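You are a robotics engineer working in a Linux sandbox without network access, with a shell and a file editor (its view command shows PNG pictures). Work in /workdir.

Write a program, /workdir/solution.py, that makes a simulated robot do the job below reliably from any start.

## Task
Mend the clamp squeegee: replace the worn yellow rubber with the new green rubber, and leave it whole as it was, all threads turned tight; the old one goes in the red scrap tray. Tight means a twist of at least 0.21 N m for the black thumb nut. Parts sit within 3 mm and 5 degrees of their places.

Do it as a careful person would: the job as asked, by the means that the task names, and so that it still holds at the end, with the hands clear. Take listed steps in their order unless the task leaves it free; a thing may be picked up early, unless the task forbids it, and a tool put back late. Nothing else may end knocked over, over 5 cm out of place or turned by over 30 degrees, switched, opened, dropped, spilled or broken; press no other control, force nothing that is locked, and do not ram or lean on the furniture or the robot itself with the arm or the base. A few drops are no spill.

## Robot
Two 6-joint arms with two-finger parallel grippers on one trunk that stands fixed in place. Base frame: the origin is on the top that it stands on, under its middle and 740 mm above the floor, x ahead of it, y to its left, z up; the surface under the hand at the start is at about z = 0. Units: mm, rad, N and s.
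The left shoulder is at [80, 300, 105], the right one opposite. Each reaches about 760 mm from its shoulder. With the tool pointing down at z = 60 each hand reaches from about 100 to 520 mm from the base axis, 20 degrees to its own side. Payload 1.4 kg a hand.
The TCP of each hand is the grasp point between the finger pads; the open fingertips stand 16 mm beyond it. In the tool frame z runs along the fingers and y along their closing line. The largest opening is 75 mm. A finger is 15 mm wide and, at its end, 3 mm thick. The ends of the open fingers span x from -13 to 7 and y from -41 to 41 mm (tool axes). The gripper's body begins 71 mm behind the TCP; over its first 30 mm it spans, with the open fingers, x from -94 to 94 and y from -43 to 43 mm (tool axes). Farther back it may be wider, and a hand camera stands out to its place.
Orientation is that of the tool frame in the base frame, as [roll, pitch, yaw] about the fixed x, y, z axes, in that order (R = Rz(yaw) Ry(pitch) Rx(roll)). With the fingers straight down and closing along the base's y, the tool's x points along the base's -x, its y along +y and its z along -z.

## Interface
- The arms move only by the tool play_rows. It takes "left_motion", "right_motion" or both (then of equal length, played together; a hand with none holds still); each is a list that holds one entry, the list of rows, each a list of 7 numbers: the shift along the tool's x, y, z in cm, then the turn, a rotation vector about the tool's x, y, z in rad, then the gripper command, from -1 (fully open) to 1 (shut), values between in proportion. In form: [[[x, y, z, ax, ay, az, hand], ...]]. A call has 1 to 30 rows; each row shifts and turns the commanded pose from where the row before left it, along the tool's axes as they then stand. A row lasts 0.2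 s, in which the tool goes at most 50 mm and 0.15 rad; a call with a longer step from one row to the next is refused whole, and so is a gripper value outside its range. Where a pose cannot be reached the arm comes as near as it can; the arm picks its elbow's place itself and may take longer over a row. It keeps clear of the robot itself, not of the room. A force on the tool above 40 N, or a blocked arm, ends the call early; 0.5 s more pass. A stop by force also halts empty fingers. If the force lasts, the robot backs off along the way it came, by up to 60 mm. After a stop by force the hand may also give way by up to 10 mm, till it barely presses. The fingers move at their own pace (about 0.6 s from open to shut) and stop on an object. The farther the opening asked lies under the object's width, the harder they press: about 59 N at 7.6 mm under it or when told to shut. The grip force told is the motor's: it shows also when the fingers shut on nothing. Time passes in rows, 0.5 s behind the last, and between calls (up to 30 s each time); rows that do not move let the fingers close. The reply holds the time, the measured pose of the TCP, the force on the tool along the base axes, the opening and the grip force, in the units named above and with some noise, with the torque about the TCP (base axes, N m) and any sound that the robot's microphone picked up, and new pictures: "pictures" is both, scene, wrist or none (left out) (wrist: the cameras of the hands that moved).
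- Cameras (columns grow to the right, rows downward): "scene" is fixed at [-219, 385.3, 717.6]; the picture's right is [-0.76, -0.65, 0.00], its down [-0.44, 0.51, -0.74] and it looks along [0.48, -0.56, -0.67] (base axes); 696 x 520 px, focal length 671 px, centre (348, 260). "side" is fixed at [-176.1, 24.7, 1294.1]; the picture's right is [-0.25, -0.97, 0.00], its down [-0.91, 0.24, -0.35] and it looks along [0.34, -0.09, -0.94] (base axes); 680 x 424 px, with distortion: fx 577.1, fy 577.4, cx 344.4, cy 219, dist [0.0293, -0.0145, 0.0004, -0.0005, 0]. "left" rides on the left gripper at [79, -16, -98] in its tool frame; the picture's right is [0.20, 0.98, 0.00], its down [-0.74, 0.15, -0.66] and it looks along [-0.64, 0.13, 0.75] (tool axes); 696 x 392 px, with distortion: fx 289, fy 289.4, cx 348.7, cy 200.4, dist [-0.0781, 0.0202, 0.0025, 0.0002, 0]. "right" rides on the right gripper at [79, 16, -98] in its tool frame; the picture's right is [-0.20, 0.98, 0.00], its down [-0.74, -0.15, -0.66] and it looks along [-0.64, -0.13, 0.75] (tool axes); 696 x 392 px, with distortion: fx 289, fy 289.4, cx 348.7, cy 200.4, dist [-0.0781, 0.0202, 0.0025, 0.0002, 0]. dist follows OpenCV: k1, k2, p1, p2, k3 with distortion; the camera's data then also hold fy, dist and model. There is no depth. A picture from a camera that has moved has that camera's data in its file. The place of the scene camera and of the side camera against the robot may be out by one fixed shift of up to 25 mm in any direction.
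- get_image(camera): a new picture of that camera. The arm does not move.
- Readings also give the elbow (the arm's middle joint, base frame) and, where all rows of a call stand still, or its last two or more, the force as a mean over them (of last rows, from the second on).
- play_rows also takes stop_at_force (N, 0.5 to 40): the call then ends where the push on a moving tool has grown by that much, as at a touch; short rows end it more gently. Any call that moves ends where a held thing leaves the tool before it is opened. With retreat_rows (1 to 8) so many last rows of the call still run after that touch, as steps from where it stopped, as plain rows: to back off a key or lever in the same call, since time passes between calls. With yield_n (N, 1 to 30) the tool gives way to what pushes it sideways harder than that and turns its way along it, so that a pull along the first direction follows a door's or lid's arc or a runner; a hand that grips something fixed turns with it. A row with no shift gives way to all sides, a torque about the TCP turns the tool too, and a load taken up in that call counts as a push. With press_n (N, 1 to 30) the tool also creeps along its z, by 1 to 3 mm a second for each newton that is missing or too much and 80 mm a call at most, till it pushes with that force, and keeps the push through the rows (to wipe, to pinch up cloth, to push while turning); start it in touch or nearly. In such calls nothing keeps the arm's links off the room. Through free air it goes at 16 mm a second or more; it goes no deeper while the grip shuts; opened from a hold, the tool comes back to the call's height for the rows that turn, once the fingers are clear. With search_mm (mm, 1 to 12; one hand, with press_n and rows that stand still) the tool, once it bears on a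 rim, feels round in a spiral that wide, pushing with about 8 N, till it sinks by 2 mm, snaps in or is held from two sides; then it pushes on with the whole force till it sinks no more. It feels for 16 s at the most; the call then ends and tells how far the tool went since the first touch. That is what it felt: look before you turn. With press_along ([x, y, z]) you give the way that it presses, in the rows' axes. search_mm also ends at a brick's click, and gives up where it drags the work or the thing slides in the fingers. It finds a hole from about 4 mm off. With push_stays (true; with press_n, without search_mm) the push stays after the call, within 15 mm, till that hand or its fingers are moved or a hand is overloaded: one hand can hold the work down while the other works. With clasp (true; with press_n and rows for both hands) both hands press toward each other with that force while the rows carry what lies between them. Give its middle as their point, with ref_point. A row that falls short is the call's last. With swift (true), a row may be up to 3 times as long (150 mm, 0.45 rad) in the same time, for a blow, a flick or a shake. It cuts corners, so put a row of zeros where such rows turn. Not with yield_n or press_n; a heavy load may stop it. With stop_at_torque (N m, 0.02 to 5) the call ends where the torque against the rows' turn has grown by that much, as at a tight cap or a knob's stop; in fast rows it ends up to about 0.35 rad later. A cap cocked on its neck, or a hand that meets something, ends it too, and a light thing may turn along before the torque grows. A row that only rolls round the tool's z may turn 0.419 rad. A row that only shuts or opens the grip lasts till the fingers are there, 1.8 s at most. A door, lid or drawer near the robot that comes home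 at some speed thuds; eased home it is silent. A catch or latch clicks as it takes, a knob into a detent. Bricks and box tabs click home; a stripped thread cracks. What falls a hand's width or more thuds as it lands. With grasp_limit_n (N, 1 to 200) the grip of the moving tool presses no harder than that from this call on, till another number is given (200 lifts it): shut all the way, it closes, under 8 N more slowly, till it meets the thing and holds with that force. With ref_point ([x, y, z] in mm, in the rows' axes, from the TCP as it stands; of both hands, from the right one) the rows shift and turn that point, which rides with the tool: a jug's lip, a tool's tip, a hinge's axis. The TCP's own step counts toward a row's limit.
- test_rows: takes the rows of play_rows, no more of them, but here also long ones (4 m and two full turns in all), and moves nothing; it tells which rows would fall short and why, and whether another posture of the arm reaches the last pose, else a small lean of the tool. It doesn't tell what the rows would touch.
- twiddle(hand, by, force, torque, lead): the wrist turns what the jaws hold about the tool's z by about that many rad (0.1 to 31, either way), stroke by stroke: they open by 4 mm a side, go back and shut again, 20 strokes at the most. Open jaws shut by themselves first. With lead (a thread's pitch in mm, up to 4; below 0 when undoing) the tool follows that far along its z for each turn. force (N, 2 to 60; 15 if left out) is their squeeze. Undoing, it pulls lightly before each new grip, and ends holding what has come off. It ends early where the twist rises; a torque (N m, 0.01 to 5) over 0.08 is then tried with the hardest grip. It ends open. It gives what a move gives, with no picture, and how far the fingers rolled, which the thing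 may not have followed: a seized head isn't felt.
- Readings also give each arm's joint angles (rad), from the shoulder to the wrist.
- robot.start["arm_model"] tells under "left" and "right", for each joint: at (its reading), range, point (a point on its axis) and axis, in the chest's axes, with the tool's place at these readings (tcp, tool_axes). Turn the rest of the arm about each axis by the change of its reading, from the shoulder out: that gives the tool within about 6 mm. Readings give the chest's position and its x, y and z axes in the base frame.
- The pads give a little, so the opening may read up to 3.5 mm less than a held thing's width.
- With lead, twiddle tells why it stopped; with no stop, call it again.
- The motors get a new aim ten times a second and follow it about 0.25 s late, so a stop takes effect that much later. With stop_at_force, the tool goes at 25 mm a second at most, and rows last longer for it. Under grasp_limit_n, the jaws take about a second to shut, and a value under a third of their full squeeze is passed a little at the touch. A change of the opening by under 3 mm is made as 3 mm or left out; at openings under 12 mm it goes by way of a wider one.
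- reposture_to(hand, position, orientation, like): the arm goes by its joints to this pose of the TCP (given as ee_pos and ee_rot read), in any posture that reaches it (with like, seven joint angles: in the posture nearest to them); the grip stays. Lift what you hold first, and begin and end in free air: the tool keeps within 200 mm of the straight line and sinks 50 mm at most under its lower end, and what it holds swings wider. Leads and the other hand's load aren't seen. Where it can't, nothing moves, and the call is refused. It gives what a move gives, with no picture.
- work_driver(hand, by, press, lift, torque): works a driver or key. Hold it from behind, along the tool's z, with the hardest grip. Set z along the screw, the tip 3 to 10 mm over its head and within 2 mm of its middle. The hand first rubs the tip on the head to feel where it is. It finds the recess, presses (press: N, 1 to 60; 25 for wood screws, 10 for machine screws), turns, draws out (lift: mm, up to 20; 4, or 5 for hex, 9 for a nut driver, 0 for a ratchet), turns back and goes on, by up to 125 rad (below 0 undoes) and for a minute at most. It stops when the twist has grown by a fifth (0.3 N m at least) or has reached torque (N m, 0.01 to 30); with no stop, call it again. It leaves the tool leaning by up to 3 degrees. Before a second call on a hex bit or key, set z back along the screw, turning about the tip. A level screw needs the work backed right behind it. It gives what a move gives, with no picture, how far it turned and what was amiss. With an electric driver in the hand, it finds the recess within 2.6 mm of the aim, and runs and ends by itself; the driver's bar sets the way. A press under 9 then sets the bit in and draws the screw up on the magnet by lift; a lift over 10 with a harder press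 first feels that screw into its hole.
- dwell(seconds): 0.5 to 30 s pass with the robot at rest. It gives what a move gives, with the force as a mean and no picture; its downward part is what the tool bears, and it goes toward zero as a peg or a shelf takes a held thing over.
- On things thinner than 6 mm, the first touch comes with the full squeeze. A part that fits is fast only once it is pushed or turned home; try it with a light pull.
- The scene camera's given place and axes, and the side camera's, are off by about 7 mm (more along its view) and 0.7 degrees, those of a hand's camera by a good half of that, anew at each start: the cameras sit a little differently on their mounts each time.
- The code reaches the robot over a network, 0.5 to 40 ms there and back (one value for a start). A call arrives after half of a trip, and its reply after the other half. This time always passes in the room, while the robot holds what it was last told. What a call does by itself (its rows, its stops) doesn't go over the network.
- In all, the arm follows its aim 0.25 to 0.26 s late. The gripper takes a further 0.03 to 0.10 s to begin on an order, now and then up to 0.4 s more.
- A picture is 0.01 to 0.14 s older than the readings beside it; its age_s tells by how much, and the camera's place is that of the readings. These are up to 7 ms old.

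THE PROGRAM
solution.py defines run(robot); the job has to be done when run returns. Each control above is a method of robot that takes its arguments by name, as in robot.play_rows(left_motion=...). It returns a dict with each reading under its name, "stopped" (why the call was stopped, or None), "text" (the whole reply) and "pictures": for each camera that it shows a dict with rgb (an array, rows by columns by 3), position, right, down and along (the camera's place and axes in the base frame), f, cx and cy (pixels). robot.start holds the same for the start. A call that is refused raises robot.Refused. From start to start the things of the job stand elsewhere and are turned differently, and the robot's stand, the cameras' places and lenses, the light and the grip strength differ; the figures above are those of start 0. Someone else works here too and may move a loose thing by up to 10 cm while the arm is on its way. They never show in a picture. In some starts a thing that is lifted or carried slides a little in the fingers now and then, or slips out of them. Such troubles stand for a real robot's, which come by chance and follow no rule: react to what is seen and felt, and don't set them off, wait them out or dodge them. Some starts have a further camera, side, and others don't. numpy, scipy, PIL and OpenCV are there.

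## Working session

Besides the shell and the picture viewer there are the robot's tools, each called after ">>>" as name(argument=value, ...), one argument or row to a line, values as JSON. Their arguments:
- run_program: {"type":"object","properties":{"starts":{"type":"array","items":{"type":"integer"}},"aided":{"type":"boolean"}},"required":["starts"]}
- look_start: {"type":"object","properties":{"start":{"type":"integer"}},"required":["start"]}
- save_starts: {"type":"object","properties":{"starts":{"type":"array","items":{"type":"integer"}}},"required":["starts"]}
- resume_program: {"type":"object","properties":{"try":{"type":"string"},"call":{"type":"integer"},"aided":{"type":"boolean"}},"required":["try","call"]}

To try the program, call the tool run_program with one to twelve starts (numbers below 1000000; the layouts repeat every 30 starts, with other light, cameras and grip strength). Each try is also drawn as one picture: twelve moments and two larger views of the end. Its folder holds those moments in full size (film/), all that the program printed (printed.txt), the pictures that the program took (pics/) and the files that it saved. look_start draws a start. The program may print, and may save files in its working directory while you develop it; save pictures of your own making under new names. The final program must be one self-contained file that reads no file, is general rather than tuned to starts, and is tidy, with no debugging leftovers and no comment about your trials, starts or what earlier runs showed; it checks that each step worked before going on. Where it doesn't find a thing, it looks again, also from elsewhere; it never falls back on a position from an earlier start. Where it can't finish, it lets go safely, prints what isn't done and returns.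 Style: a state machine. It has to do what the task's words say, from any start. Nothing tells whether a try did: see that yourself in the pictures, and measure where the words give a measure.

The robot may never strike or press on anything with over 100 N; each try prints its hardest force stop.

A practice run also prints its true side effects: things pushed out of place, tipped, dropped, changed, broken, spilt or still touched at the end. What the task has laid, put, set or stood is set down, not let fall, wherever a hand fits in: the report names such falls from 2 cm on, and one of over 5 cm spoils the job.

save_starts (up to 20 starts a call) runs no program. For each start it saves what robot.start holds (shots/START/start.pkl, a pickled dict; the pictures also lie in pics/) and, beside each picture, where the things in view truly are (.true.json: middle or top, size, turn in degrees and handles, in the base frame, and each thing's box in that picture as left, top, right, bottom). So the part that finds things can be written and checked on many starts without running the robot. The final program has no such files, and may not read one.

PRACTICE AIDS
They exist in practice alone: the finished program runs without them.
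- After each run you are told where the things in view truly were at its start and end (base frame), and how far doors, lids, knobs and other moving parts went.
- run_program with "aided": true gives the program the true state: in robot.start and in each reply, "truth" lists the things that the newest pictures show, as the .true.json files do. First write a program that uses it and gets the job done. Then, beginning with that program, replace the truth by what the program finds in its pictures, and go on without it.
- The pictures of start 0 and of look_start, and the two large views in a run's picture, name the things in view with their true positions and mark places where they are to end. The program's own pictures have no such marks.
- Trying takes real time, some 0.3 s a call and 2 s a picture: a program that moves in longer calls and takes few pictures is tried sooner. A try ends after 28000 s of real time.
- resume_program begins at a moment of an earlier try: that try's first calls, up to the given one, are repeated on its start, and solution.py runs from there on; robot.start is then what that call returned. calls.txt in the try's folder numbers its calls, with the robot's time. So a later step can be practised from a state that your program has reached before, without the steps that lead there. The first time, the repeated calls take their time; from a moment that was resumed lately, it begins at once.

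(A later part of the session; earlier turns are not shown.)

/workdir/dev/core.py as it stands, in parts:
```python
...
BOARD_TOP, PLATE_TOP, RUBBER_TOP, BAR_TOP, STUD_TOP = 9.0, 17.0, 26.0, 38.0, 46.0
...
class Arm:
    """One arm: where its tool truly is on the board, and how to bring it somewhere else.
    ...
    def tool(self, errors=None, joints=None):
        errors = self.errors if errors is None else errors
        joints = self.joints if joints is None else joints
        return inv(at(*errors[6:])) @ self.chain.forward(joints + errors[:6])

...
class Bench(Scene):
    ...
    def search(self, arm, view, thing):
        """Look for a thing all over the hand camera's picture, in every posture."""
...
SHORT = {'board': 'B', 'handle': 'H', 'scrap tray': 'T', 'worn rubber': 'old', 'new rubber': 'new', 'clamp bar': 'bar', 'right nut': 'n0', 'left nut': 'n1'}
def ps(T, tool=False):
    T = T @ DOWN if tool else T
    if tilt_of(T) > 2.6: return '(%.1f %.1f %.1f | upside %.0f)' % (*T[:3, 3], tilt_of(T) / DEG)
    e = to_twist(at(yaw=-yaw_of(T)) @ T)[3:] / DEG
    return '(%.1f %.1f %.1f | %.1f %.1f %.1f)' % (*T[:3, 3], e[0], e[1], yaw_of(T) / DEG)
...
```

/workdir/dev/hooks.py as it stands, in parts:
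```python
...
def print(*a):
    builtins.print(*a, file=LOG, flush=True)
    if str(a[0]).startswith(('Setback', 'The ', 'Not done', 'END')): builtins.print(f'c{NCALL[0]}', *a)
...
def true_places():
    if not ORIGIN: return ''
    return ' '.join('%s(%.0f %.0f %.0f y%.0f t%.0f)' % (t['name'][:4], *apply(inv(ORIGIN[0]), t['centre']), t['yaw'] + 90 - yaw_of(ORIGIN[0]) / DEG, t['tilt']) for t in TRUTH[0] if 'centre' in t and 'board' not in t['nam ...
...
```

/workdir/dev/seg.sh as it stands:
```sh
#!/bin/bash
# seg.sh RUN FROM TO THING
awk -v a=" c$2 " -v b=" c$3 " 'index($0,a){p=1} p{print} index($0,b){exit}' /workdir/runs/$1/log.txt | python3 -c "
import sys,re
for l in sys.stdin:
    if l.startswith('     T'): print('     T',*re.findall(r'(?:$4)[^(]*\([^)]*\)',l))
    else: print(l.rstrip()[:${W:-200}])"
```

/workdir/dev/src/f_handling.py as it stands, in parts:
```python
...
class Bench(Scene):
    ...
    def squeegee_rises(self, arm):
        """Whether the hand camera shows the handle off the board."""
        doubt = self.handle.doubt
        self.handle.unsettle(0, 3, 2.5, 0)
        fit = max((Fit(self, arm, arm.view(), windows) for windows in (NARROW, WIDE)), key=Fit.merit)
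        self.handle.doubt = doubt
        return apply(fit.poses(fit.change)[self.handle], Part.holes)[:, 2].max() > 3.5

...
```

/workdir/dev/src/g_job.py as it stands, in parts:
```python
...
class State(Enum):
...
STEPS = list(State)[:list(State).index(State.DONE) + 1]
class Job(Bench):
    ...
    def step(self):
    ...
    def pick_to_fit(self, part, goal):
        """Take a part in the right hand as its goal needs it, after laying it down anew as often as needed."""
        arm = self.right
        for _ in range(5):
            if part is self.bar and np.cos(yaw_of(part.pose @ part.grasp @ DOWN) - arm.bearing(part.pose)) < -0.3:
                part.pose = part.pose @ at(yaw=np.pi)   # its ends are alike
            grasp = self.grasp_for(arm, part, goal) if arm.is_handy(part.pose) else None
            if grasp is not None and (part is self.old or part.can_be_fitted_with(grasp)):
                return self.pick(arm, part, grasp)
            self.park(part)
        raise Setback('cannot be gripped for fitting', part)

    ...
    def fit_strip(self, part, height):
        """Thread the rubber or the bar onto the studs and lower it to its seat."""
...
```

```bash
cd /workdir; W=215 dev/seg.sh 021_start17 161 200 worn
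```

```text
352 c161 r confirms/travel (-19.5 -37.2 123.1 | -0.3 0.5 32.0) d (0.2 -0.5 -1.9 | -0.3 0.5 -0.3) F [-0.6  0.4 -0.5] Mz 0.01 w 74.6 0.1
  #0 (-20.9 -35.6 123.5 | -0.4 0.4 32.3) B:0.99 H:0.55 T:1.00 old:0.05! new:1.00 bar:0.97 n0:0.96 n1:1.00 s9
     T worn(-17 -12 36 y-3 t56)
  #1 try old:0.98 (-6.4 -13.3 40.8 | 3.1 -55.3 -3.7)
359 c162 r confirms/travel (-20.8 -12.3 125.1 | 0.1 0.1 77.3) d (0.8 1.0 0.1 | 0.1 0.1 0.0) F [-1.8 -1.1 -0.3] Mz 0.02 w 74.6 0.0
  #2 (-20.1 -13.9 125.3 | 0.2 0.2 76.9) B:0.98 H:0.91 old:0.96 n0:1.00 n1:1.00 s7
     T worn(-17 -12 36 y-3 t56)
363 c163 r confirms/travel (-18.7 -273.5 124.3 | -0.0 0.0 -24.4) d (1.8 -0.8 -0.7 | -0.0 0.0 -0.5) F [-0.8 -0.1 -0.7] Mz 0.02 w 74.6 0.0
  #3 (-16.6 -271.3 123.9 | 0.5 -0.1 -24.1) B:0.99 H:0.65 T:0.94 bar:1.00 s6
     T worn(-17 -12 36 y-3 t56)
367 c164 r pick/travel (6.1 -18.7 81.5 | -28.1 5.3 -92.5) d (-0.9 -3.8 0.3 | 0.1 0.2 0.3) F [-0.3  0.3 -0.1] Mz 0.03 w 24.5 0.1
  #4 (8.0 -20.9 80.8 | -28.0 4.6 -92.6) B:0.99 H:0.77 old:0.70 bar:0.78 n0:1.00 n1:1.00 s15
     T worn(-17 -12 36 y-3 t56)
370 c165 r pick/align (6.9 -18.6 73.0 | -29.7 4.0 -92.5) d (-0.7 -1.2 -2.0 | -0.2 -0.4 0.0) F [-1.7  0.7  0.6] Mz 0.03 w 24.5 0.0
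  #5 (7.2 -18.0 72.3 | -29.6 4.1 -92.4) B:1.00 H:0.74 old:0.70 bar:0.70 n0:0.82 n1:1.00 s9
     T worn(-17 -12 36 y-3 t56)
374 c166 r pick/align (10.7 -19.5 74.7 | -29.3 4.8 -93.1) d (-0.5 0.7 1.4 | 0.2 0.3 -0.2) F [ 1.   0.2 -0.1] Mz -0.01 w 24.5 0.0
  #6 (10.4 -19.4 74.6 | -29.3 4.7 -93.1) B:0.99 H:0.70 old:0.78 bar:0.70 n0:1.00 n1:1.00 s1
     T worn(-17 -12 36 y-3 t56)
377 c167 r pick/align (-0.9 -18.9 56.3 | -33.3 2.5 -92.2) d (0.2 1.1 1.2 | 0.3 -0.0 -0.0) F [-0.1 -0.8 -0.3] Mz 0.0 w 24.5 0.0
  #7 (-0.3 -19.1 56.4 | -33.2 2.5 -92.2) B:1.00 H:0.75 old:0.61 bar:0.67 n0:0.89 n1:1.00 s1
     T worn(-17 -12 36 y-3 t56)
381 c168 r pick/align (-2.2 -19.1 55.8 | -33.6 2.6 -92.1) d (0.5 0.5 0.2 | -0.0 0.1 0.0) F [ 0.   0.  -0.9] Mz -0.01 w 24.5 0.0
  #8 (-2.8 -18.3 55.8 | -33.6 2.6 -92.0) B:0.99 H:0.74 old:0.63 bar:0.84 n0:0.23! n1:1.00 s2
     T worn(-17 -12 36 y-3 t56)
384 c169 r pick_to_fit/pick (-2.9 -18.3 55.8 | -33.6 2.6 -92.0) d (0.3 0.2 0.0 | -0.0 0.0 0.0) F [-0.  -0.2 -0. ] Mz 0.02 w 8.5 19.9
  #9 (-2.9 -18.3 55.8 | -33.6 2.6 -92.0) B:1.00 H:0.71 old:0.67 n0:0.13! n1:1.00 s1 load(-6.7 -12.8 41.3 | 2.4 -55.2 -3.7) in(-14.7 -9.7 1.9 | -0.6 -88.9 -179.7) H(-0.4 -0.2 0.0 | 0.0 -0.0 0.2)
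     T worn(-17 -12 36 y-3 t56)
390 c170 r carry/lift (-1.8 -19.2 97.6 | -25.4 6.4 -93.5) d (1.5 2.4 -1.2 | 0.2 -0.5 -0.2) F [ 1.  -0.2 -2.2] Mz -0.01 w 8.5 20.0
  #10 (-2.2 -19.3 97.4 | -25.5 6.4 -93.5) B:1.00 H:0.90 old:0.70 bar:0.79 n0:0.00 n1:1.00 s2 load(-3.6 -12.9 82.8 | 6.9 -63.1 -8.1) in(-14.8 -9.7 1.9 | -0.9 -88.9 -179.5) H(-0.3 -0.6 0.0 | 0.0 -0.0 0.1)
     T worn(-13 -10 76 y-5 t65)
```

```bash
cd /workdir/dev; sed -i 's/Part.holes/Strip.holes/' src/f_handling.py hooks.py; cat > stress.py <<'E'
# deliberate drops: DROP[0] = (part name, number of the carry, share of the way)
DROP = [None]
_play2 = Arm.play
def play2(self, commands, *a, **k):
    stack = [f.name for f in traceback.extract_stack()]
    if DROP[0] and self.load and SHORT[self.load.name] == DROP[0][0] and stack[-3] == 'carry':
        name, n, share = DROP[0]
        if n > 0: DROP[0] = (name, n - 1, share)
        else:
            DROP[0] = None; m = max(1, int(share * len(commands)))
            _play2(self, commands[:m], rest=0); _play2(self, commands[m:m + 1], opening=self.width + 14, rest=2); _play2(self, [], opening=3, look=True)
            print('The DROP', name, share, ps(self.tool(), 1), [x for x in true_places().replace(') ', ')|').split('|') if x[:3] == {'old': 'wor', 'new': 'new', 'bar': 'cla'}.get(name, 'bla')])
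            return 'the held thing left the tool'
    return _play2(self, commands, *a, **k)
Arm.play = play2
def do(job, state, drop=None):
    DROP[0] = drop; job.state = State[state]; job.setbacks = dict.fromkeys(State, 4); after = STEPS[STEPS.index(job.state) + 1]
    while job.state not in (after, State.GIVE_UP): job.step()
    if job.state is State.GIVE_UP: print('END gave up'); raise SystemExit
    print('The step is done:', state)
E
cat stress.py > x2.py; cat >> x2.py <<'E'
def main(job):
    do(job, 'SCRAP_OLD')
    for share in (0.35, 0.55, 0.75):
        job.fit_strip(job.old, PLATE_TOP)
        do(job, 'SCRAP_OLD', ('old', 0, share))
    do(job, 'FIT_NEW', ('new', 2, 0.75))
E
sed -i 's/if grasp is not None and (part is self.old or part.can_be_fitted_with(grasp)):/if grasp is not None and (part is self.old or part.can_be_fitted_with(grasp)):/' src/g_job.py
./build.sh /workdir/runs/020_start17/cp_160_SCRAP_OLD.pkl "" x2.py
```

```text
(no output)
```

>>> resume_program(
  try="020_start17",
  call=160,
  aided=true,
)

```text
start 17: the program crashed; ended at 654 s after 85 calls; force stops 0; side effects: none; picture: runs/022_start17/film.png
truly, at the start (base frame, mm): new green rubber middle [292.0, 199.0, 22.0], turned -2.0 degrees; clamp bar middle [298.0, -127.0, 32.0], turned -92.0 degrees; black thumb nut middle [301.0, -67.0, 46.0], turned -92.0 degrees; black thumb nut middle [296.0, -187.0, 46.0], turned -92.0 degrees; worn yellow rubber middle [288.0, -126.0, 21.0], turned -92.0 degrees; red scrap tray top [267.0, -396.0, 13.0], turned -2.0 degrees; red scrap tray middle [267.0, -396.0, 20.0], turned -2.0 degrees; squeegee handle middle [336.0, -128.0, 28.0], turned -92.0 degrees; squeegee leaflet middle [545.0, -116.0, 133.0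], turned -94.0 degrees; squeegee board middle [278.0, -126.0, 9.0], turned -92.0 degrees
truly, at the end (base frame, mm): new green rubber middle [292.0, 199.0, 22.0], turned -2.0 degrees; clamp bar middle [273.0, -290.0, 15.0], turned 177.0 degrees; black thumb nut middle [228.0, -111.0, 17.0], turned -68.0 degrees; black thumb nut middle [182.0, -189.0, 17.0], turned -58.0 degrees; worn yellow rubber middle [252.0, -281.0, 30.0], turned -139.0 degrees; red scrap tray top [267.0, -396.0, 13.0], turned -2.0 degrees; red scrap tray middle [267.0, -396.0, 20.0], turned -2.0 degrees; squeegee board middle [278.0, -126.0, 9.0], turned -92.0 degrees; squeegee handle middle [335.0, -129.0, 28.0], turned -92.0 degrees; squeegee leaflet middle [545.0, -116.0, 133.0], turned -94.0 degrees
c175 Setback (lay the worn rubber in the scrap tray): the worn rubber does not come to rest
c202 The step is done: SCRAP_OLD
c224 The DROP old 0.35 (-13.2 -93.6 73.2 | -0.2 -0.5 59.6) ['worn(-13 -79 46 y-27 t12)']
c224 Setback (lay the worn rubber in the scrap tray): the right arm the held thing left the tool
c239 The step is done: SCRAP_OLD
Traceback (most recent call last):
  File "solution.py", line 1776, in run
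    try: main(job)
         ~~~~^^^^^
  File "solution.py", line 1805, in main
    job.fit_strip(job.old, PLATE_TOP)
    ~~~~~~~~~~~~~^^^^^^^^^^^^^^^^^^^^
  File "solution.py", line 1610, in fit_strip
    self.thread_strip(part)
    ~~~~~~~~~~~~~~~~~^^^^^^
  File "solution.py", line 1588, in thread_strip
    self.carry(arm, self.handle.pose @ at(-45, -35))   # from here the plate's corner shows
    ~~~~~~~~~~^^^^^^^^^^^^^^^^^^^^^^^^^^^^^^^^^^^^^^
  File "solution.py", line 1262, in carry
    arm.move(*[at(z=height - body[:, 2].min()) @ tool for height, body, tool in zip(heights, bodies, tools)], look=True)
    ~~~~~~~~^^^^^^^^^^^^^^^^^^^^^^^^^^^^^^^^^^^^^^^^^^^^^^^^^^^^^^^^^^^^^^^^^^^^^^^^^^^^^^^^^^^^^^^^^^^^^^^^^^^^^^^^^^^^
  File "solution.py", line 791, in move
    raise Setback(f'the {self.side} arm {stopped}')
<run_path>.Setback: the right arm stopped in row 15 (right hand): the held thing left the tool; the commanded pose is now the measured one
```

```bash
cd /workdir; cat > dev/brief.sh <<'E'
#!/bin/bash
# brief.sh RUN FROM TO THING : compact log
awk -v a=" c$2 " -v b=" c$3 " 'index($0,a){p=1} p{print} index($0,b){exit}' /workdir/runs/$1/log.txt | python3 -c "
import sys,re
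last=''; o=''
for l in sys.stdin:
    l=l.rstrip()
    if l.startswith('     T'):
        t=' '.join(re.findall(r'(?:$4)[^(]*(\([^)]*\))',l))
        if t!=last: o+=' T'+t
        last=t
    elif re.match(r'\d+ c',l):
        m=re.match(r'\d+ (c\d+ . \S+ \([^)]*\)) d \(([^|]*)\|.*F (\[.*\]) Mz \S+ w (\S+) \S+(.*)',l); o+='\n'+re.sub(r'\.\d','',m[1])+' w'+m[4]+m[5][:40]
    elif ' try ' in l: o+=' |'+l
    elif 'RISES' in l: o+=' R'+re.search(r'\[.*\]',l)[0]
    elif l.startswith('  #'): o+=' '+l.split()[0]+' '+' '.join(re.findall(r'(?:$5):\S+|\S+!',l))+''.join(re.sub(r'\.\d','',x) for x in re.findall(r' load\([^)]*\)',l))
    else: o+='\n'+l[:150]
print(o)"
E
chmod +x dev/brief.sh; dev/brief.sh 022_start17 169 250 worn old
```

```text
c169 r pick/play2 (-2 -17 56 | -33 2 -91) w8.5 #9 old:0.51 n0:0.09! load(-6 -12 41 | 2 -56 -3) T(-17 -12 36 y-3 t56) |  #10 try old:0.66 (-8.6 -25.4 41.4 | -15.4 -47.0 20.0)
c170 r lift/play2 (-2 -19 111 | -22 7 -94) w8.5 #11 old:0.60 load(-5 -26 95 | -13 -59 13) T(-13 -11 89 y-6 t67) R[-0.37 -0.5 ]
c171 r lift/play2 (-3 -19 121 | -21 8 -94) w8.5 #13 old:0.60 load(-6 -25 104 | -12 -62 11) T(-13 -10 98 y-6 t69) R[-0.45 -0.58]
c172 r carry/play2 (-20 -274 101 | -20 18 -7) w8.5 #15 old:0.65 load(-17 -275 82 | 0 -64 89) T(-35 -278 79 y78 t70)
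c173 r set_down/play2 (-28 -279 77 | -21 19 -7) w8.5
c174 r set_down/play2 (-32 -281 71 | -21 20 -7) w8.5 #16 old:0.70 load(-31 -285 55 | 2 -62 85) T(-45 -290 49 y84 t69)
c175 r set_down/play2 (-33 -280 70 | -22 21 -7) w8.5 #17 old:0.70 load(-32 -286 53 | 2 -62 85) T(-46 -290 47 y84 t68)
Setback (lay the worn rubber in the scrap tray): the worn rubber does not come to rest
===== RECOVER call 175
c176 r lift/play2 (-22 -280 90 | -21 18 -7) w8.5 #18 old:0.70 load(-18 -284 70 | -1 -63 86) T(-31 -288 64 y84 t69)
c178 r carry/play2 (-41 156 102 | -19 17 175) w8.5 #19 old:0.70 load(-47 155 80 | -1 -71 -89) T(-37 165 70 y269 t72)
c179 r set_down/play2 (-37 160 66 | -26 18 175) w8.5
c180 r set_down/play2 (-36 161 61 | -26 18 175) w8.5 #20 old:0.58 load(-38 165 42 | 0 -61 -89) T(-28 175 33 y270 t65)
c181 r set_down/play2 (-35 162 61 | -26 18 175) w8.5 #21 old:0.60 load(-38 166 42 | 0 -61 -90)
c182 r open_and_rise/play2 (-34 163 62 | -26 18 175) w8.5
c183 r open_and_rise/play2 (-34 163 63 | -27 18 175) w39.5
c184 r open_and_rise/play2 (-34 166 82 | -27 19 176) w39.5
===== SCRAP_OLD call 184
c185 r travel/play2 (104 -165 119 | 0 3 3) w39.5
c186 l travel/play2 (-43 170 124 | 0 0 -50) w75.0 #22 old:0.00! n0:0.00! T(-28 157 14 y271 t0) |  #23 try old:0.91 (-29.4 147.1 10.2 | -0.5 5.1 -89.3)
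c187 l travel/play2 (-29 146 124 | -0 -0 -9) w75.0 #24 old:0.92 n0:0.00!
c188 l travel/play2 (82 427 111 | -1 0 -0) w75.0
c189 r travel/play2 (-69 -45 124 | -0 -0 40) w75.0 #25 old:0.55 n0:0.00! |  #26 try n0:1.00 (-113.4 -66.7 9.2 | -0.0 0.0 2.3)
c190 r travel/play2 (-108 -68 126 | 0 -0 85) w75.0 #27 old:0.52
c191 r travel/play2 (-18 -273 125 | -0 -0 -23) w75.0 #28 
c192 r travel/play2 (-36 157 81 | -0 -0 0) w64.1 #29 old:0.98
c193 r align/play2 (-33 156 46 | -0 0 1) w64.1 #30 old:0.99
c194 r align/play2 (-34 157 24 | -0 0 0) w64.1 #31 old:0.95
c195 r pick/play2 (-34 157 25 | -0 0 0) w48.2 #32 old:0.84 load(-29 147 9 | -0 -0 -89)
c196 r lift/play2 (-34 157 32 | -0 0 0) w48.2 #33 old:0.87 load(-28 147 16 | -0 -0 -89) T(-27 158 20 y271 t0)
c198 r carry/play2 (-26 -271 44 | 0 0 -0) w48.2 #34 old:0.91 load(-18 -278 29 | 0 1 -89) T(-21 -268 34 y270 t2)
c199 r set_down/play2 (-23 -270 35 | 0 0 -0) w48.2
c200 r set_down/play2 (-22 -270 29 | 0 0 -0) w48.2 #35 old:0.88 load(-18 -281 13 | -0 0 -90) T(-21 -271 18 y269 t1)
c201 r release/play2 (-23 -271 29 | 0 0 -0) w64.2
c202 r travel/play2 (-22 -271 81 | 0 -0 -0) w64.2 #36 old:0.97 T(-21 -271 18 y269 t0)
The step is done: SCRAP_OLD
c203 r travel/play2 (-22 -271 80 | -0 -0 -0) w64.2 #37 old:0.95
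c204 r align/play2 (-25 -271 51 | 0 0 -0) w64.2 #38 old:0.96
c205 r align/play2 (-22 -271 29 | -0 0 -0) w64.2 #39 old:0.96
c206 r align/play2 (-23 -270 29 | 0 0 -0) w64.2 #40 old:0.95
c207 r pick/play2 (-23 -270 29 | 0 0 -0) w48.2 #41 old:0.84 load(-19 -280 13 | -0 0 -90) T(-21 -270 18 y269 t0)
c208 r lift/play2 (-23 -270 37 | -0 0 -0) w48.2 #42 old:0.91 load(-18 -280 21 | -0 -0 -90) T(-21 -270 25 y269 t0)
c209 r carry/play2 (-55 -39 48 | 0 -0 90) w48.2 #43 old:0.82 load(-45 -37 32 | -0 0 -0) T(-55 -37 36 y-1 t0) #44 old:0.78 load(-45 -37 32 | -0 0 -0)
c210 r carry/play2 (-10 -6 71 | 0 -0 89) w48.2 #45 old:0.84 load(-1 -0 55 | 0 -0 0) T(-12 1 60 y0 t0)
c211 r align/play2 (-10 -5 67 | -0 0 90) w48.2 #46 old:0.85 load(-0 -0 50 | -0 0 0) T(-11 1 55 y-1 t0)
c212 r thread_strip/play2 (-10 -4 56 | -0 0 89) w48.2 #47 old:0.83 load(0 -0 40 | -0 -0 -0) T(-10 1 45 y-1 t0)
c213 r fit_strip/play2 (-10 -4 33 | -0 0 89) w48.2 #48 old:0.80 load(-0 -0 17 | -0 -0 -0) T(-10 1 22 y-1 t0)
c214 r release/play2 (-10 -5 34 | -0 0 89) w64.2
c215 r travel/play2 (-8 -4 83 | -0 -0 89) w64.2 #49 old:0.72
===== SCRAP_OLD call 215
c216 r travel/play2 (-20 -272 125 | -0 0 -23) w75.0 #50 
c217 r travel/play2 (-8 -2 80 | -0 0 89) w65.3 #51 old:0.84
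c218 r align/play2 (-11 -7 55 | 0 0 89) w65.3 #52 old:0.78
c219 r align/play2 (-9 -5 33 | 0 -0 89) w65.3 #53 old:0.77
c220 r pick/play2 (-9 -5 33 | 0 -0 89) w48.3 #54 old:0.73 load(-0 -0 17 | -0 0 -0)
c221 r lift/play2 (-10 -5 67 | 0 -0 89) w48.2 #55 old:0.83 load(0 -0 51 | 0 0 -0) T(-10 -0 56 y-1 t0) R[ 0.29 -0.07]
c222 r carry/play2 (-13 -83 71 | 0 -0 63) w48.2
c223 r carry/play2 (-12 -92 73 | -0 -0 59) w62.1
c224 r carry/play2 (-13 -93 73 | -0 -0 59) w5.0
The DROP old 0.35 (-13.2 -93.6 73.2 | -0.2 -0.5 59.6) ['worn(-13 -79 46 y-27 t12)']
Setback (lay the worn rubber in the scrap tray): the right arm the held thing left the tool
===== RECOVER call 224
c225 r open_and_rise/play2 (-13 -93 73 | -0 -0 59) w40.0
c226 r open_and_rise/play2 (-15 -94 78 | -0 -0 59) w40.0
===== SCRAP_OLD call 226
c227 r travel/play2 (-21 -97 125 | -0 -0 20) w75.0 #57 old:0.00! T(-13 -79 46 y-27 t12) |  #58 try old:0.98 (-2.4 -82.5 42.1 | 11.7 0.4 -26.6)
c228 r travel/play2 (-21 -83 126 | -0 -0 63) w75.0 #59 old:0.97
c229 r travel/play2 (-20 -271 123 | -0 -0 -23) w75.0 #60 
c230 r travel/play2 (-17 -89 82 | 0 -11 63) w64.0 #61 old:0.83
c231 r align/play2 (-16 -89 79 | 0 -12 63) w64.0 #62 old:0.73
c232 r align/play2 (-15 -85 57 | 0 -11 63) w64.0 #63 old:0.69
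c233 r pick/play2 (-15 -85 57 | 0 -11 63) w48.2 #64 old:0.58 load(-2 -82 42 | 12 0 -26)
c234 r lift/play2 (-17 -85 88 | 0 -11 63) w48.2 #65 old:0.59 load(-4 -83 73 | 12 0 -26) T(-14 -80 77 y-27 t12) R[ 0.13 -0.2 ]
c235 r carry/play2 (-22 -271 47 | 0 0 -0) w48.2 #67 old:0.91 load(-15 -279 30 | 0 0 -89) T(-18 -269 35 y270 t1)
c236 r set_down/play2 (-24 -272 35 | 0 0 0) w48.2
c237 r set_down/play2 (-24 -273 28 | 0 0 0) w48.2 #68 old:0.87 load(-19 -282 13 | -0 -0 -89) T(-22 -272 18 y270 t0)
c238 r release/play2 (-24 -269 29 | 1 -0 0) w64.0
c239 r travel/play2 (-24 -270 82 | 0 -0 0) w64.2 #69 old:0.95 T(-23 -272 18 y270 t0)
The step is done: SCRAP_OLD
c240 r travel/play2 (-24 -273 80 | -0 -0 0) w64.2 #70 old:0.97
c241 r align/play2 (-26 -273 50 | 0 0 0) w64.2 #71 old:0.96
c242 r align/play2 (-24 -272 28 | 0 0 0) w64.2 #72 old:0.94
c243 r pick/play2 (-24 -272 28 | 0 0 0) w48.3 #73 old:0.85 load(-20 -282 13 | -0 -0 -89) T(-22 -271 18 y270 t0)
c244 r lift/play2 (-23 -272 36 | -0 -0 0) w48.3 #74 old:0.92 load(-19 -282 20 | 0 -0 -89) T(-22 -272 25 y270 t0)
c245 r carry/play2 (-43 -139 72 | 0 -0 51) w33.5 STOP stopped in row 15 (right hand): th
```

```bash
cd /workdir/dev && ls && wc -l src/* && cat build.sh && cat src/a_geom.py src/b_vision.py
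```

```text
an1.py
an2.py
an3.py
an4.py
base0.py
brief.sh
build.sh
conv.py
core.py
dbg.py
dimfit.py
ed.py
exp1.py
exp2.py
exp3.py
exp4.py
exp5.py
exp6.py
expbase.py
flip.pkl
hooks.py
kin.py
mont.py
moved.py
off.py
seg.sh
src
src_v1
src_v2a
stress.py
t1.py
t2.py
t3.py
t4.py
t_col.py
t_col2.py
t_l.py
t_nut.py
t_plan.py
t_reg.py
t_s.py
t_search.py
vis0.py
vis1.py
x1.py
x2.py
   96 src/a_geom.py
  183 src/b_vision.py
  254 src/c_things.py
  265 src/d_arm.py
  230 src/e_scene.py
  311 src/f_handling.py
  345 src/g_job.py
 1684 total
#!/bin/bash
# usage: build.sh [RESUME_PKL] [UNTIL] [extra.py]
cd /workdir/dev
cat src/[a-z]_*.py dbg.py > core.py
( cat src/[a-z]_*.py dbg.py hooks.py $3; echo "RESUME='$1'; UNTIL='$2'; QUIET=${QUIET:-0}" ) > ../solution.py
python3 -m pyflakes ../solution.py 2>/dev/null | head; python3 -c "import ast;ast.parse(open('/workdir/solution.py').read())"
"""Mend the clamp squeegee: swap its worn yellow rubber for the new green one.

All places are kept in the board's frame: the origin lies on the table top, under the middle
between the two studs; x points to the handle's grip, y along the studs, z up (mm, rad).
The hand cameras tie the arms to that frame by fitting the parts' outlines to their pictures.
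"""
from collections import namedtuple
from contextlib import suppress
from enum import Enum
from itertools import islice, product

import cv2
import numpy as np
from scipy import ndimage
from scipy.linalg import block_diag
from scipy.spatial import ConvexHull
from scipy.spatial.transform import Rotation

DEG = np.pi / 180


class Setback(Exception):
    """A step did not work out; `thing` is what has to be looked for before it is tried again."""

    def __init__(self, trouble, thing=None):
        super().__init__(f'the {thing.name} {trouble}' if thing else trouble)
        self.thing = thing


# ---------------------------------------------------------------- rigid transforms

def rigid(position, rotation):
    pose = np.eye(4)
    pose[:3, :3], pose[:3, 3] = rotation, position
    return pose


def from_twist(twist):
    return rigid(twist[:3], cv2.Rodrigues(np.array(twist[3:], float))[0])


def to_twist(pose):
    return np.r_[pose[:3, 3], Rotation.from_matrix(pose[:3, :3]).as_rotvec()]


def at(x=0.0, y=0.0, z=0.0, yaw=0.0):
    return from_twist([x, y, z, 0, 0, yaw])


def leaned(angle):
    """A turn that tips the z axis toward x."""
    return from_twist([0, 0, 0, 0, angle, 0])


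def inv(pose):
    return rigid(-pose[:3, :3].T @ pose[:3, 3], pose[:3, :3].T)


def apply(pose, points):
    return np.asarray(points) @ pose[:3, :3].T + pose[:3, 3]


def yaw_of(pose):
    return np.arctan2(pose[1, 0] - pose[0, 1], pose[0, 0] + pose[1, 1])


def tilt_of(pose):
    return np.arccos(np.clip(pose[2, 2], -1, 1))


def tipped(pose):
    """How far its z axis is tipped toward x; upside down counts as tipped that way."""
    return wrap(np.arctan2(pose[0, 2], pose[2, 2]) - 1) + 1


def raised(pose, height):
    """The pose, lifted to that height if it is lower."""
    return at(z=max(0.0, height - pose[2, 3])) @ pose


def wrap(angle):
    return (angle + np.pi) % (2 * np.pi) - np.pi


def norm(vectors):
    return np.linalg.norm(vectors, axis=-1)


def count_near(pose, others):
    """How many of the other poses are all but the same as this one."""
    return sum(norm(to_twist(inv(other) @ pose) * [1, 1, 1, 40, 40, 40]) < 6 for other in others)


DOWN = np.diag([-1.0, 1.0, -1.0, 1.0])   # the tool pointing down, its camera looking along +x


# ---------------------------------------------------------------- pictures

def ramp(value, zero, one):
    return np.clip((value - zero) / (one - zero), 0, 1)


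def looks_like(rgb, material, level):
    """How well colours match a material (0 to 1); '~name' stands for anything else."""
    if material[0] == '~':
        return 1 - looks_like(rgb, material[1:], level)
    green = rgb[..., 1] + 4
    r, b, light = np.log((rgb[..., 0] + 4) / green), np.log((rgb[..., 2] + 4) / green), green / level
    ruddy = r + 0.45 * b
    if material == 'wood':
        return (ramp(r, .02, .08) * ramp(ruddy, .14, .07) * ramp(b, -.12, -.2)
                * ramp(b, -.8, -.62) * ramp(light, .35, .55))
    if material == 'mat':
        return ramp(r, .02, -.06) * ramp(r, -.45, -.3)
    if material == 'green':
        return ramp(r, -.18, -.3) * ramp(r + b, -.42, -.56)
    if material == 'red':
        return ramp(r, .5, .7) * ramp(b, -.6, -.45)
    if material == 'yellow':
        return ramp(b, -.48, -.62) * ramp(r, .42, .32) * ramp(r, 0, .1) * ramp(light, .35, .5)
    if material == 'brown':
        return ramp(ruddy, .04, .1) * ramp(r, .7, .55) * ramp(light, .85, .65)
    if material == 'black':
        return ramp(light, .62, .42) * ramp(ruddy, .12, .06) * ramp(r, -.2, -.1)
    if material == 'metal':
        return ramp(b, -.24, -.12) * ramp(abs(r - .02), .16, .09) * ramp(light, .3, .45)
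    if material == 'dark':   # black, or grey where it shines
        return np.maximum(looks_like(rgb, 'black', level), looks_like(rgb, 'metal', level) * ramp(light, .95, .75))
    return np.ones_like(green)


class View:
    """One picture with its lens; `hidden` marks the pixels that the fingers cover."""

    def __init__(self, picture):
        self.rgb = picture['rgb'].astype(np.float32)
        self.size = np.array(self.rgb.shape[1::-1])
        self.focal = np.array([picture['f'], picture.get('fy', picture['f'])])
        self.centre = np.array([picture['cx'], picture['cy']])
        self.dist = picture.get('dist', np.zeros(5))
        axes = np.array([picture['right'], picture['down'], picture['along']]).T
        self.told_pose = rigid(picture['position'], Rotation.from_matrix(axes).as_matrix())
        self.hidden = np.zeros(self.rgb.shape[:2], np.uint8)
        self.level = 160.0

    def project(self, points):
        """Pixels of points given in the camera's axes."""
        xy = np.clip(points[..., :2] / np.maximum(points[..., 2:], 1e-3), -2, 2)
        x, y = xy[..., 0], xy[..., 1]
        k1, k2, p1, p2, k3 = self.dist
        r2 = x * x + y * y
        radial = 1 + r2 * (k1 + r2 * (k2 + r2 * k3))
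        bent = [x * radial + 2 * p1 * x * y + p2 * (r2 + 2 * x * x),
                y * radial + 2 * p2 * x * y + p1 * (r2 + 2 * y * y)]
        return np.stack(bent, axis=-1) * self.focal + self.centre

    def colours(self, pixels):
        return cv2.remap(self.rgb, pixels.astype(np.float32), None, cv2.INTER_LINEAR,
                         borderMode=cv2.BORDER_REPLICATE)

    def sees(self, pixels):
        return cv2.remap(self.hidden, pixels.astype(np.float32), None, cv2.INTER_NEAREST,
                         borderMode=cv2.BORDER_CONSTANT, borderValue=255) == 0

    def find_edges(self, pixels, normals, inner, outer, window):
        """Offset along each normal to the best edge from `inner` to `outer`, its quality and its contrast."""
        steps = np.arange(-window - 3, window + 3.01, 0.5)
        line = pixels[:, None] + steps[None, :, None] * normals[:, None]
        across = (normals[:, ::-1] * [-1, 1])[:, None]
        profile = sum(self.colours(line + shift * across) for shift in (-1.2, 0, 1.2)) / 3
        seen = self.sees(line)
        smooth = ndimage.uniform_filter1d(profile, 3, axis=1)
        inside, outside = smooth[:, 2:-10], smooth[:, 10:-2]
        change = (outside - inside) / (norm(outside - inside)[..., None] + 1e-6)
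        slope = 2 * ndimage.gaussian_filter1d(profile, 1.4, axis=1, order=1)
        before, here, after = [(slope[:, 6 + k:len(steps) - 6 + k] * change).sum(2) for k in (-1, 0, 1)]
        if outer == 'lighter':
            beyond = ramp(outside[..., 1] / (inside[..., 1] + 1), 1.08, 1.25)
        else:
            beyond = looks_like(outside, outer, self.level)
        within = looks_like(inside, inner, self.level)
        if inner in ('yellow', 'green', 'red'):   # paled by a sheen, they still outdo the tint of what lies beyond
            tint = (inside + 4) / (outside + 4)
            within = np.maximum(within, 0.6 * looks_like(inside * tint / tint[..., 1:2], inner, self.level))
        quality = (within * beyond
                   * ramp(here / ramp(inside.max(2), -60, 100), 1.5, 6) * (here >= before) * (here > after)
                   * (seen[:, 2:-10] & seen[:, 6:-6] & seen[:, 10:-2]))
        offsets = steps[6:-6]
        contrast = quality * np.sqrt(np.maximum(here, 0))
        best = np.arange(len(pixels)), np.argmax(contrast * (1 - 0.4 * (offsets / window) ** 2), axis=1)
        fine = 0.25 * (after - before)[best] / np.maximum((2 * here - before - after)[best], 1e-6)
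        return offsets[best[1]] + np.clip(fine, -0.25, 0.25), quality[best], contrast[best]


class Shape:
    """A convex solid or flat face whose outline shows as an edge from `inner` to `outer`.

    A face shows only on the side from which its corners run anticlockwise; a hole not from a low angle.
    """

    def __init__(self, vertices, inner=None, outer='any', noise=0.5, kind='side', hollow=False):
        self.vertices = np.array(vertices, float)
        self.inner, self.outer, self.noise, self.kind = inner, outer, noise, kind
        self.middle = self.vertices.mean(axis=0)
        self.flat = np.ptp(self.vertices[:, 2]) < 1e-6
        self.hollow, self.solid = hollow, not (self.flat or hollow)
        if self.flat:
            order = np.arange(len(self.vertices))
            self.edges = np.c_[order, np.roll(order, -1)]
            self.up = np.sign(np.linalg.det(np.diff(self.vertices[:3, :2], axis=0)))
            return
        hull = ConvexHull(self.vertices)
        self.planes = hull.equations
        self.walls = np.unique(self.planes.round(6), axis=0)
        creases = [(np.delete(corners, k), (face, other))
                   for face, corners in enumerate(hull.simplices)
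                   for k, other in enumerate(hull.neighbors[face])
                   if other > face and abs(self.planes[face] - self.planes[other]).max() > 1e-6]
        self.edges, self.faces = map(np.array, zip(*creases))

    def outline(self, view, pose):
        """Points on the outline as seen with `pose` in the camera, their pixels and normals."""
        eye = inv(pose)[:, 3]
        if self.flat:
            sight = eye[:3] - self.middle
            edges = self.edges if self.up * sight[2] > 0.35 * norm(sight) * (self.kind == 'hole') else self.edges[:0]
        else:
            facing = self.planes @ eye > 0
            edges = self.edges[facing[self.faces[:, 0]] != facing[self.faces[:, 1]]]
        first, last = self.vertices[edges[:, 0]], self.vertices[edges[:, 1]]
        counts = np.ceil(norm(last - first) / 0.7).astype(int)
        edge = np.repeat(np.arange(len(edges)), counts)
        rank = np.arange(len(edge)) - (np.cumsum(counts) - counts)[edge] + 0.5
        step = (last - first)[edge] / counts[edge, None]
        points = first[edge] + rank[:, None] * step
        pixels = view.project(apply(pose, points))
        along = view.project(apply(pose, points + step)) - pixels
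        in_picture = (apply(pose, points)[:, 2] > 20) & ((pixels > 3) & (pixels < view.size - 4)).all(1)
        length = norm(along) * in_picture
        spacing = np.clip(length.sum() / 24, 1, 4)
        keep = np.diff(np.cumsum(length) // spacing, prepend=0) > 0
        points, pixels = points[keep], pixels[keep]
        normals = along[keep, ::-1] * [-1, 1] / length[keep, None]
        outward = pixels - view.project(apply(pose, points + 0.01 * (self.middle - points)))
        return points, pixels, normals * np.sign((normals * outward).sum(1))[:, None]

    def covers(self, eye, points, margin):
        """Which of the points this solid, grown by `margin`, hides from the eye."""
        height = self.walls[:, :3] @ eye + self.walls[:, 3] - margin
        rate = (points - eye) @ self.walls[:, :3].T
        cut = -height / np.where(abs(rate) < 1e-9, 1e-9, rate)
        enter, leave = np.where(rate < 0, cut, 0).max(1), np.where(rate >= 0, cut, 9).min(1)
        return (enter < leave) & (enter < 1)


def box(x0, x1, y0, y1, z0, z1, radius=0.0):
    corners = np.array([(x, y, z) for x in (x0 + radius, x1 - radius)
                        for y in (y0 + radius, y1 - radius) for z in (z0 + radius, z1 - radius)])
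    if not radius:
        return corners
    angles = np.linspace(0, np.pi / 2, 5)
    octant = np.unique(np.round([(np.cos(e) * np.cos(a), np.cos(e) * np.sin(a), np.sin(e))
                                 for e in angles for a in angles], 9), axis=0)
    return np.vstack([c + radius * octant * np.sign(c - corners.mean(0)) for c in corners])


def rectangle(x0, x1, y0, y1, z):
    return [(x0, y0, z), (x1, y0, z), (x1, y1, z), (x0, y1, z)]


def circle(x, y, z, radius):
    angles = np.arange(24) * np.pi / 12
    return np.c_[x + radius * np.cos(angles), y + radius * np.sin(angles), np.full(24, z)]


def cylinder(x, y, z0, z1, radius):
    return np.vstack([circle(x, y, z0, radius), circle(x, y, z1, radius)])
```

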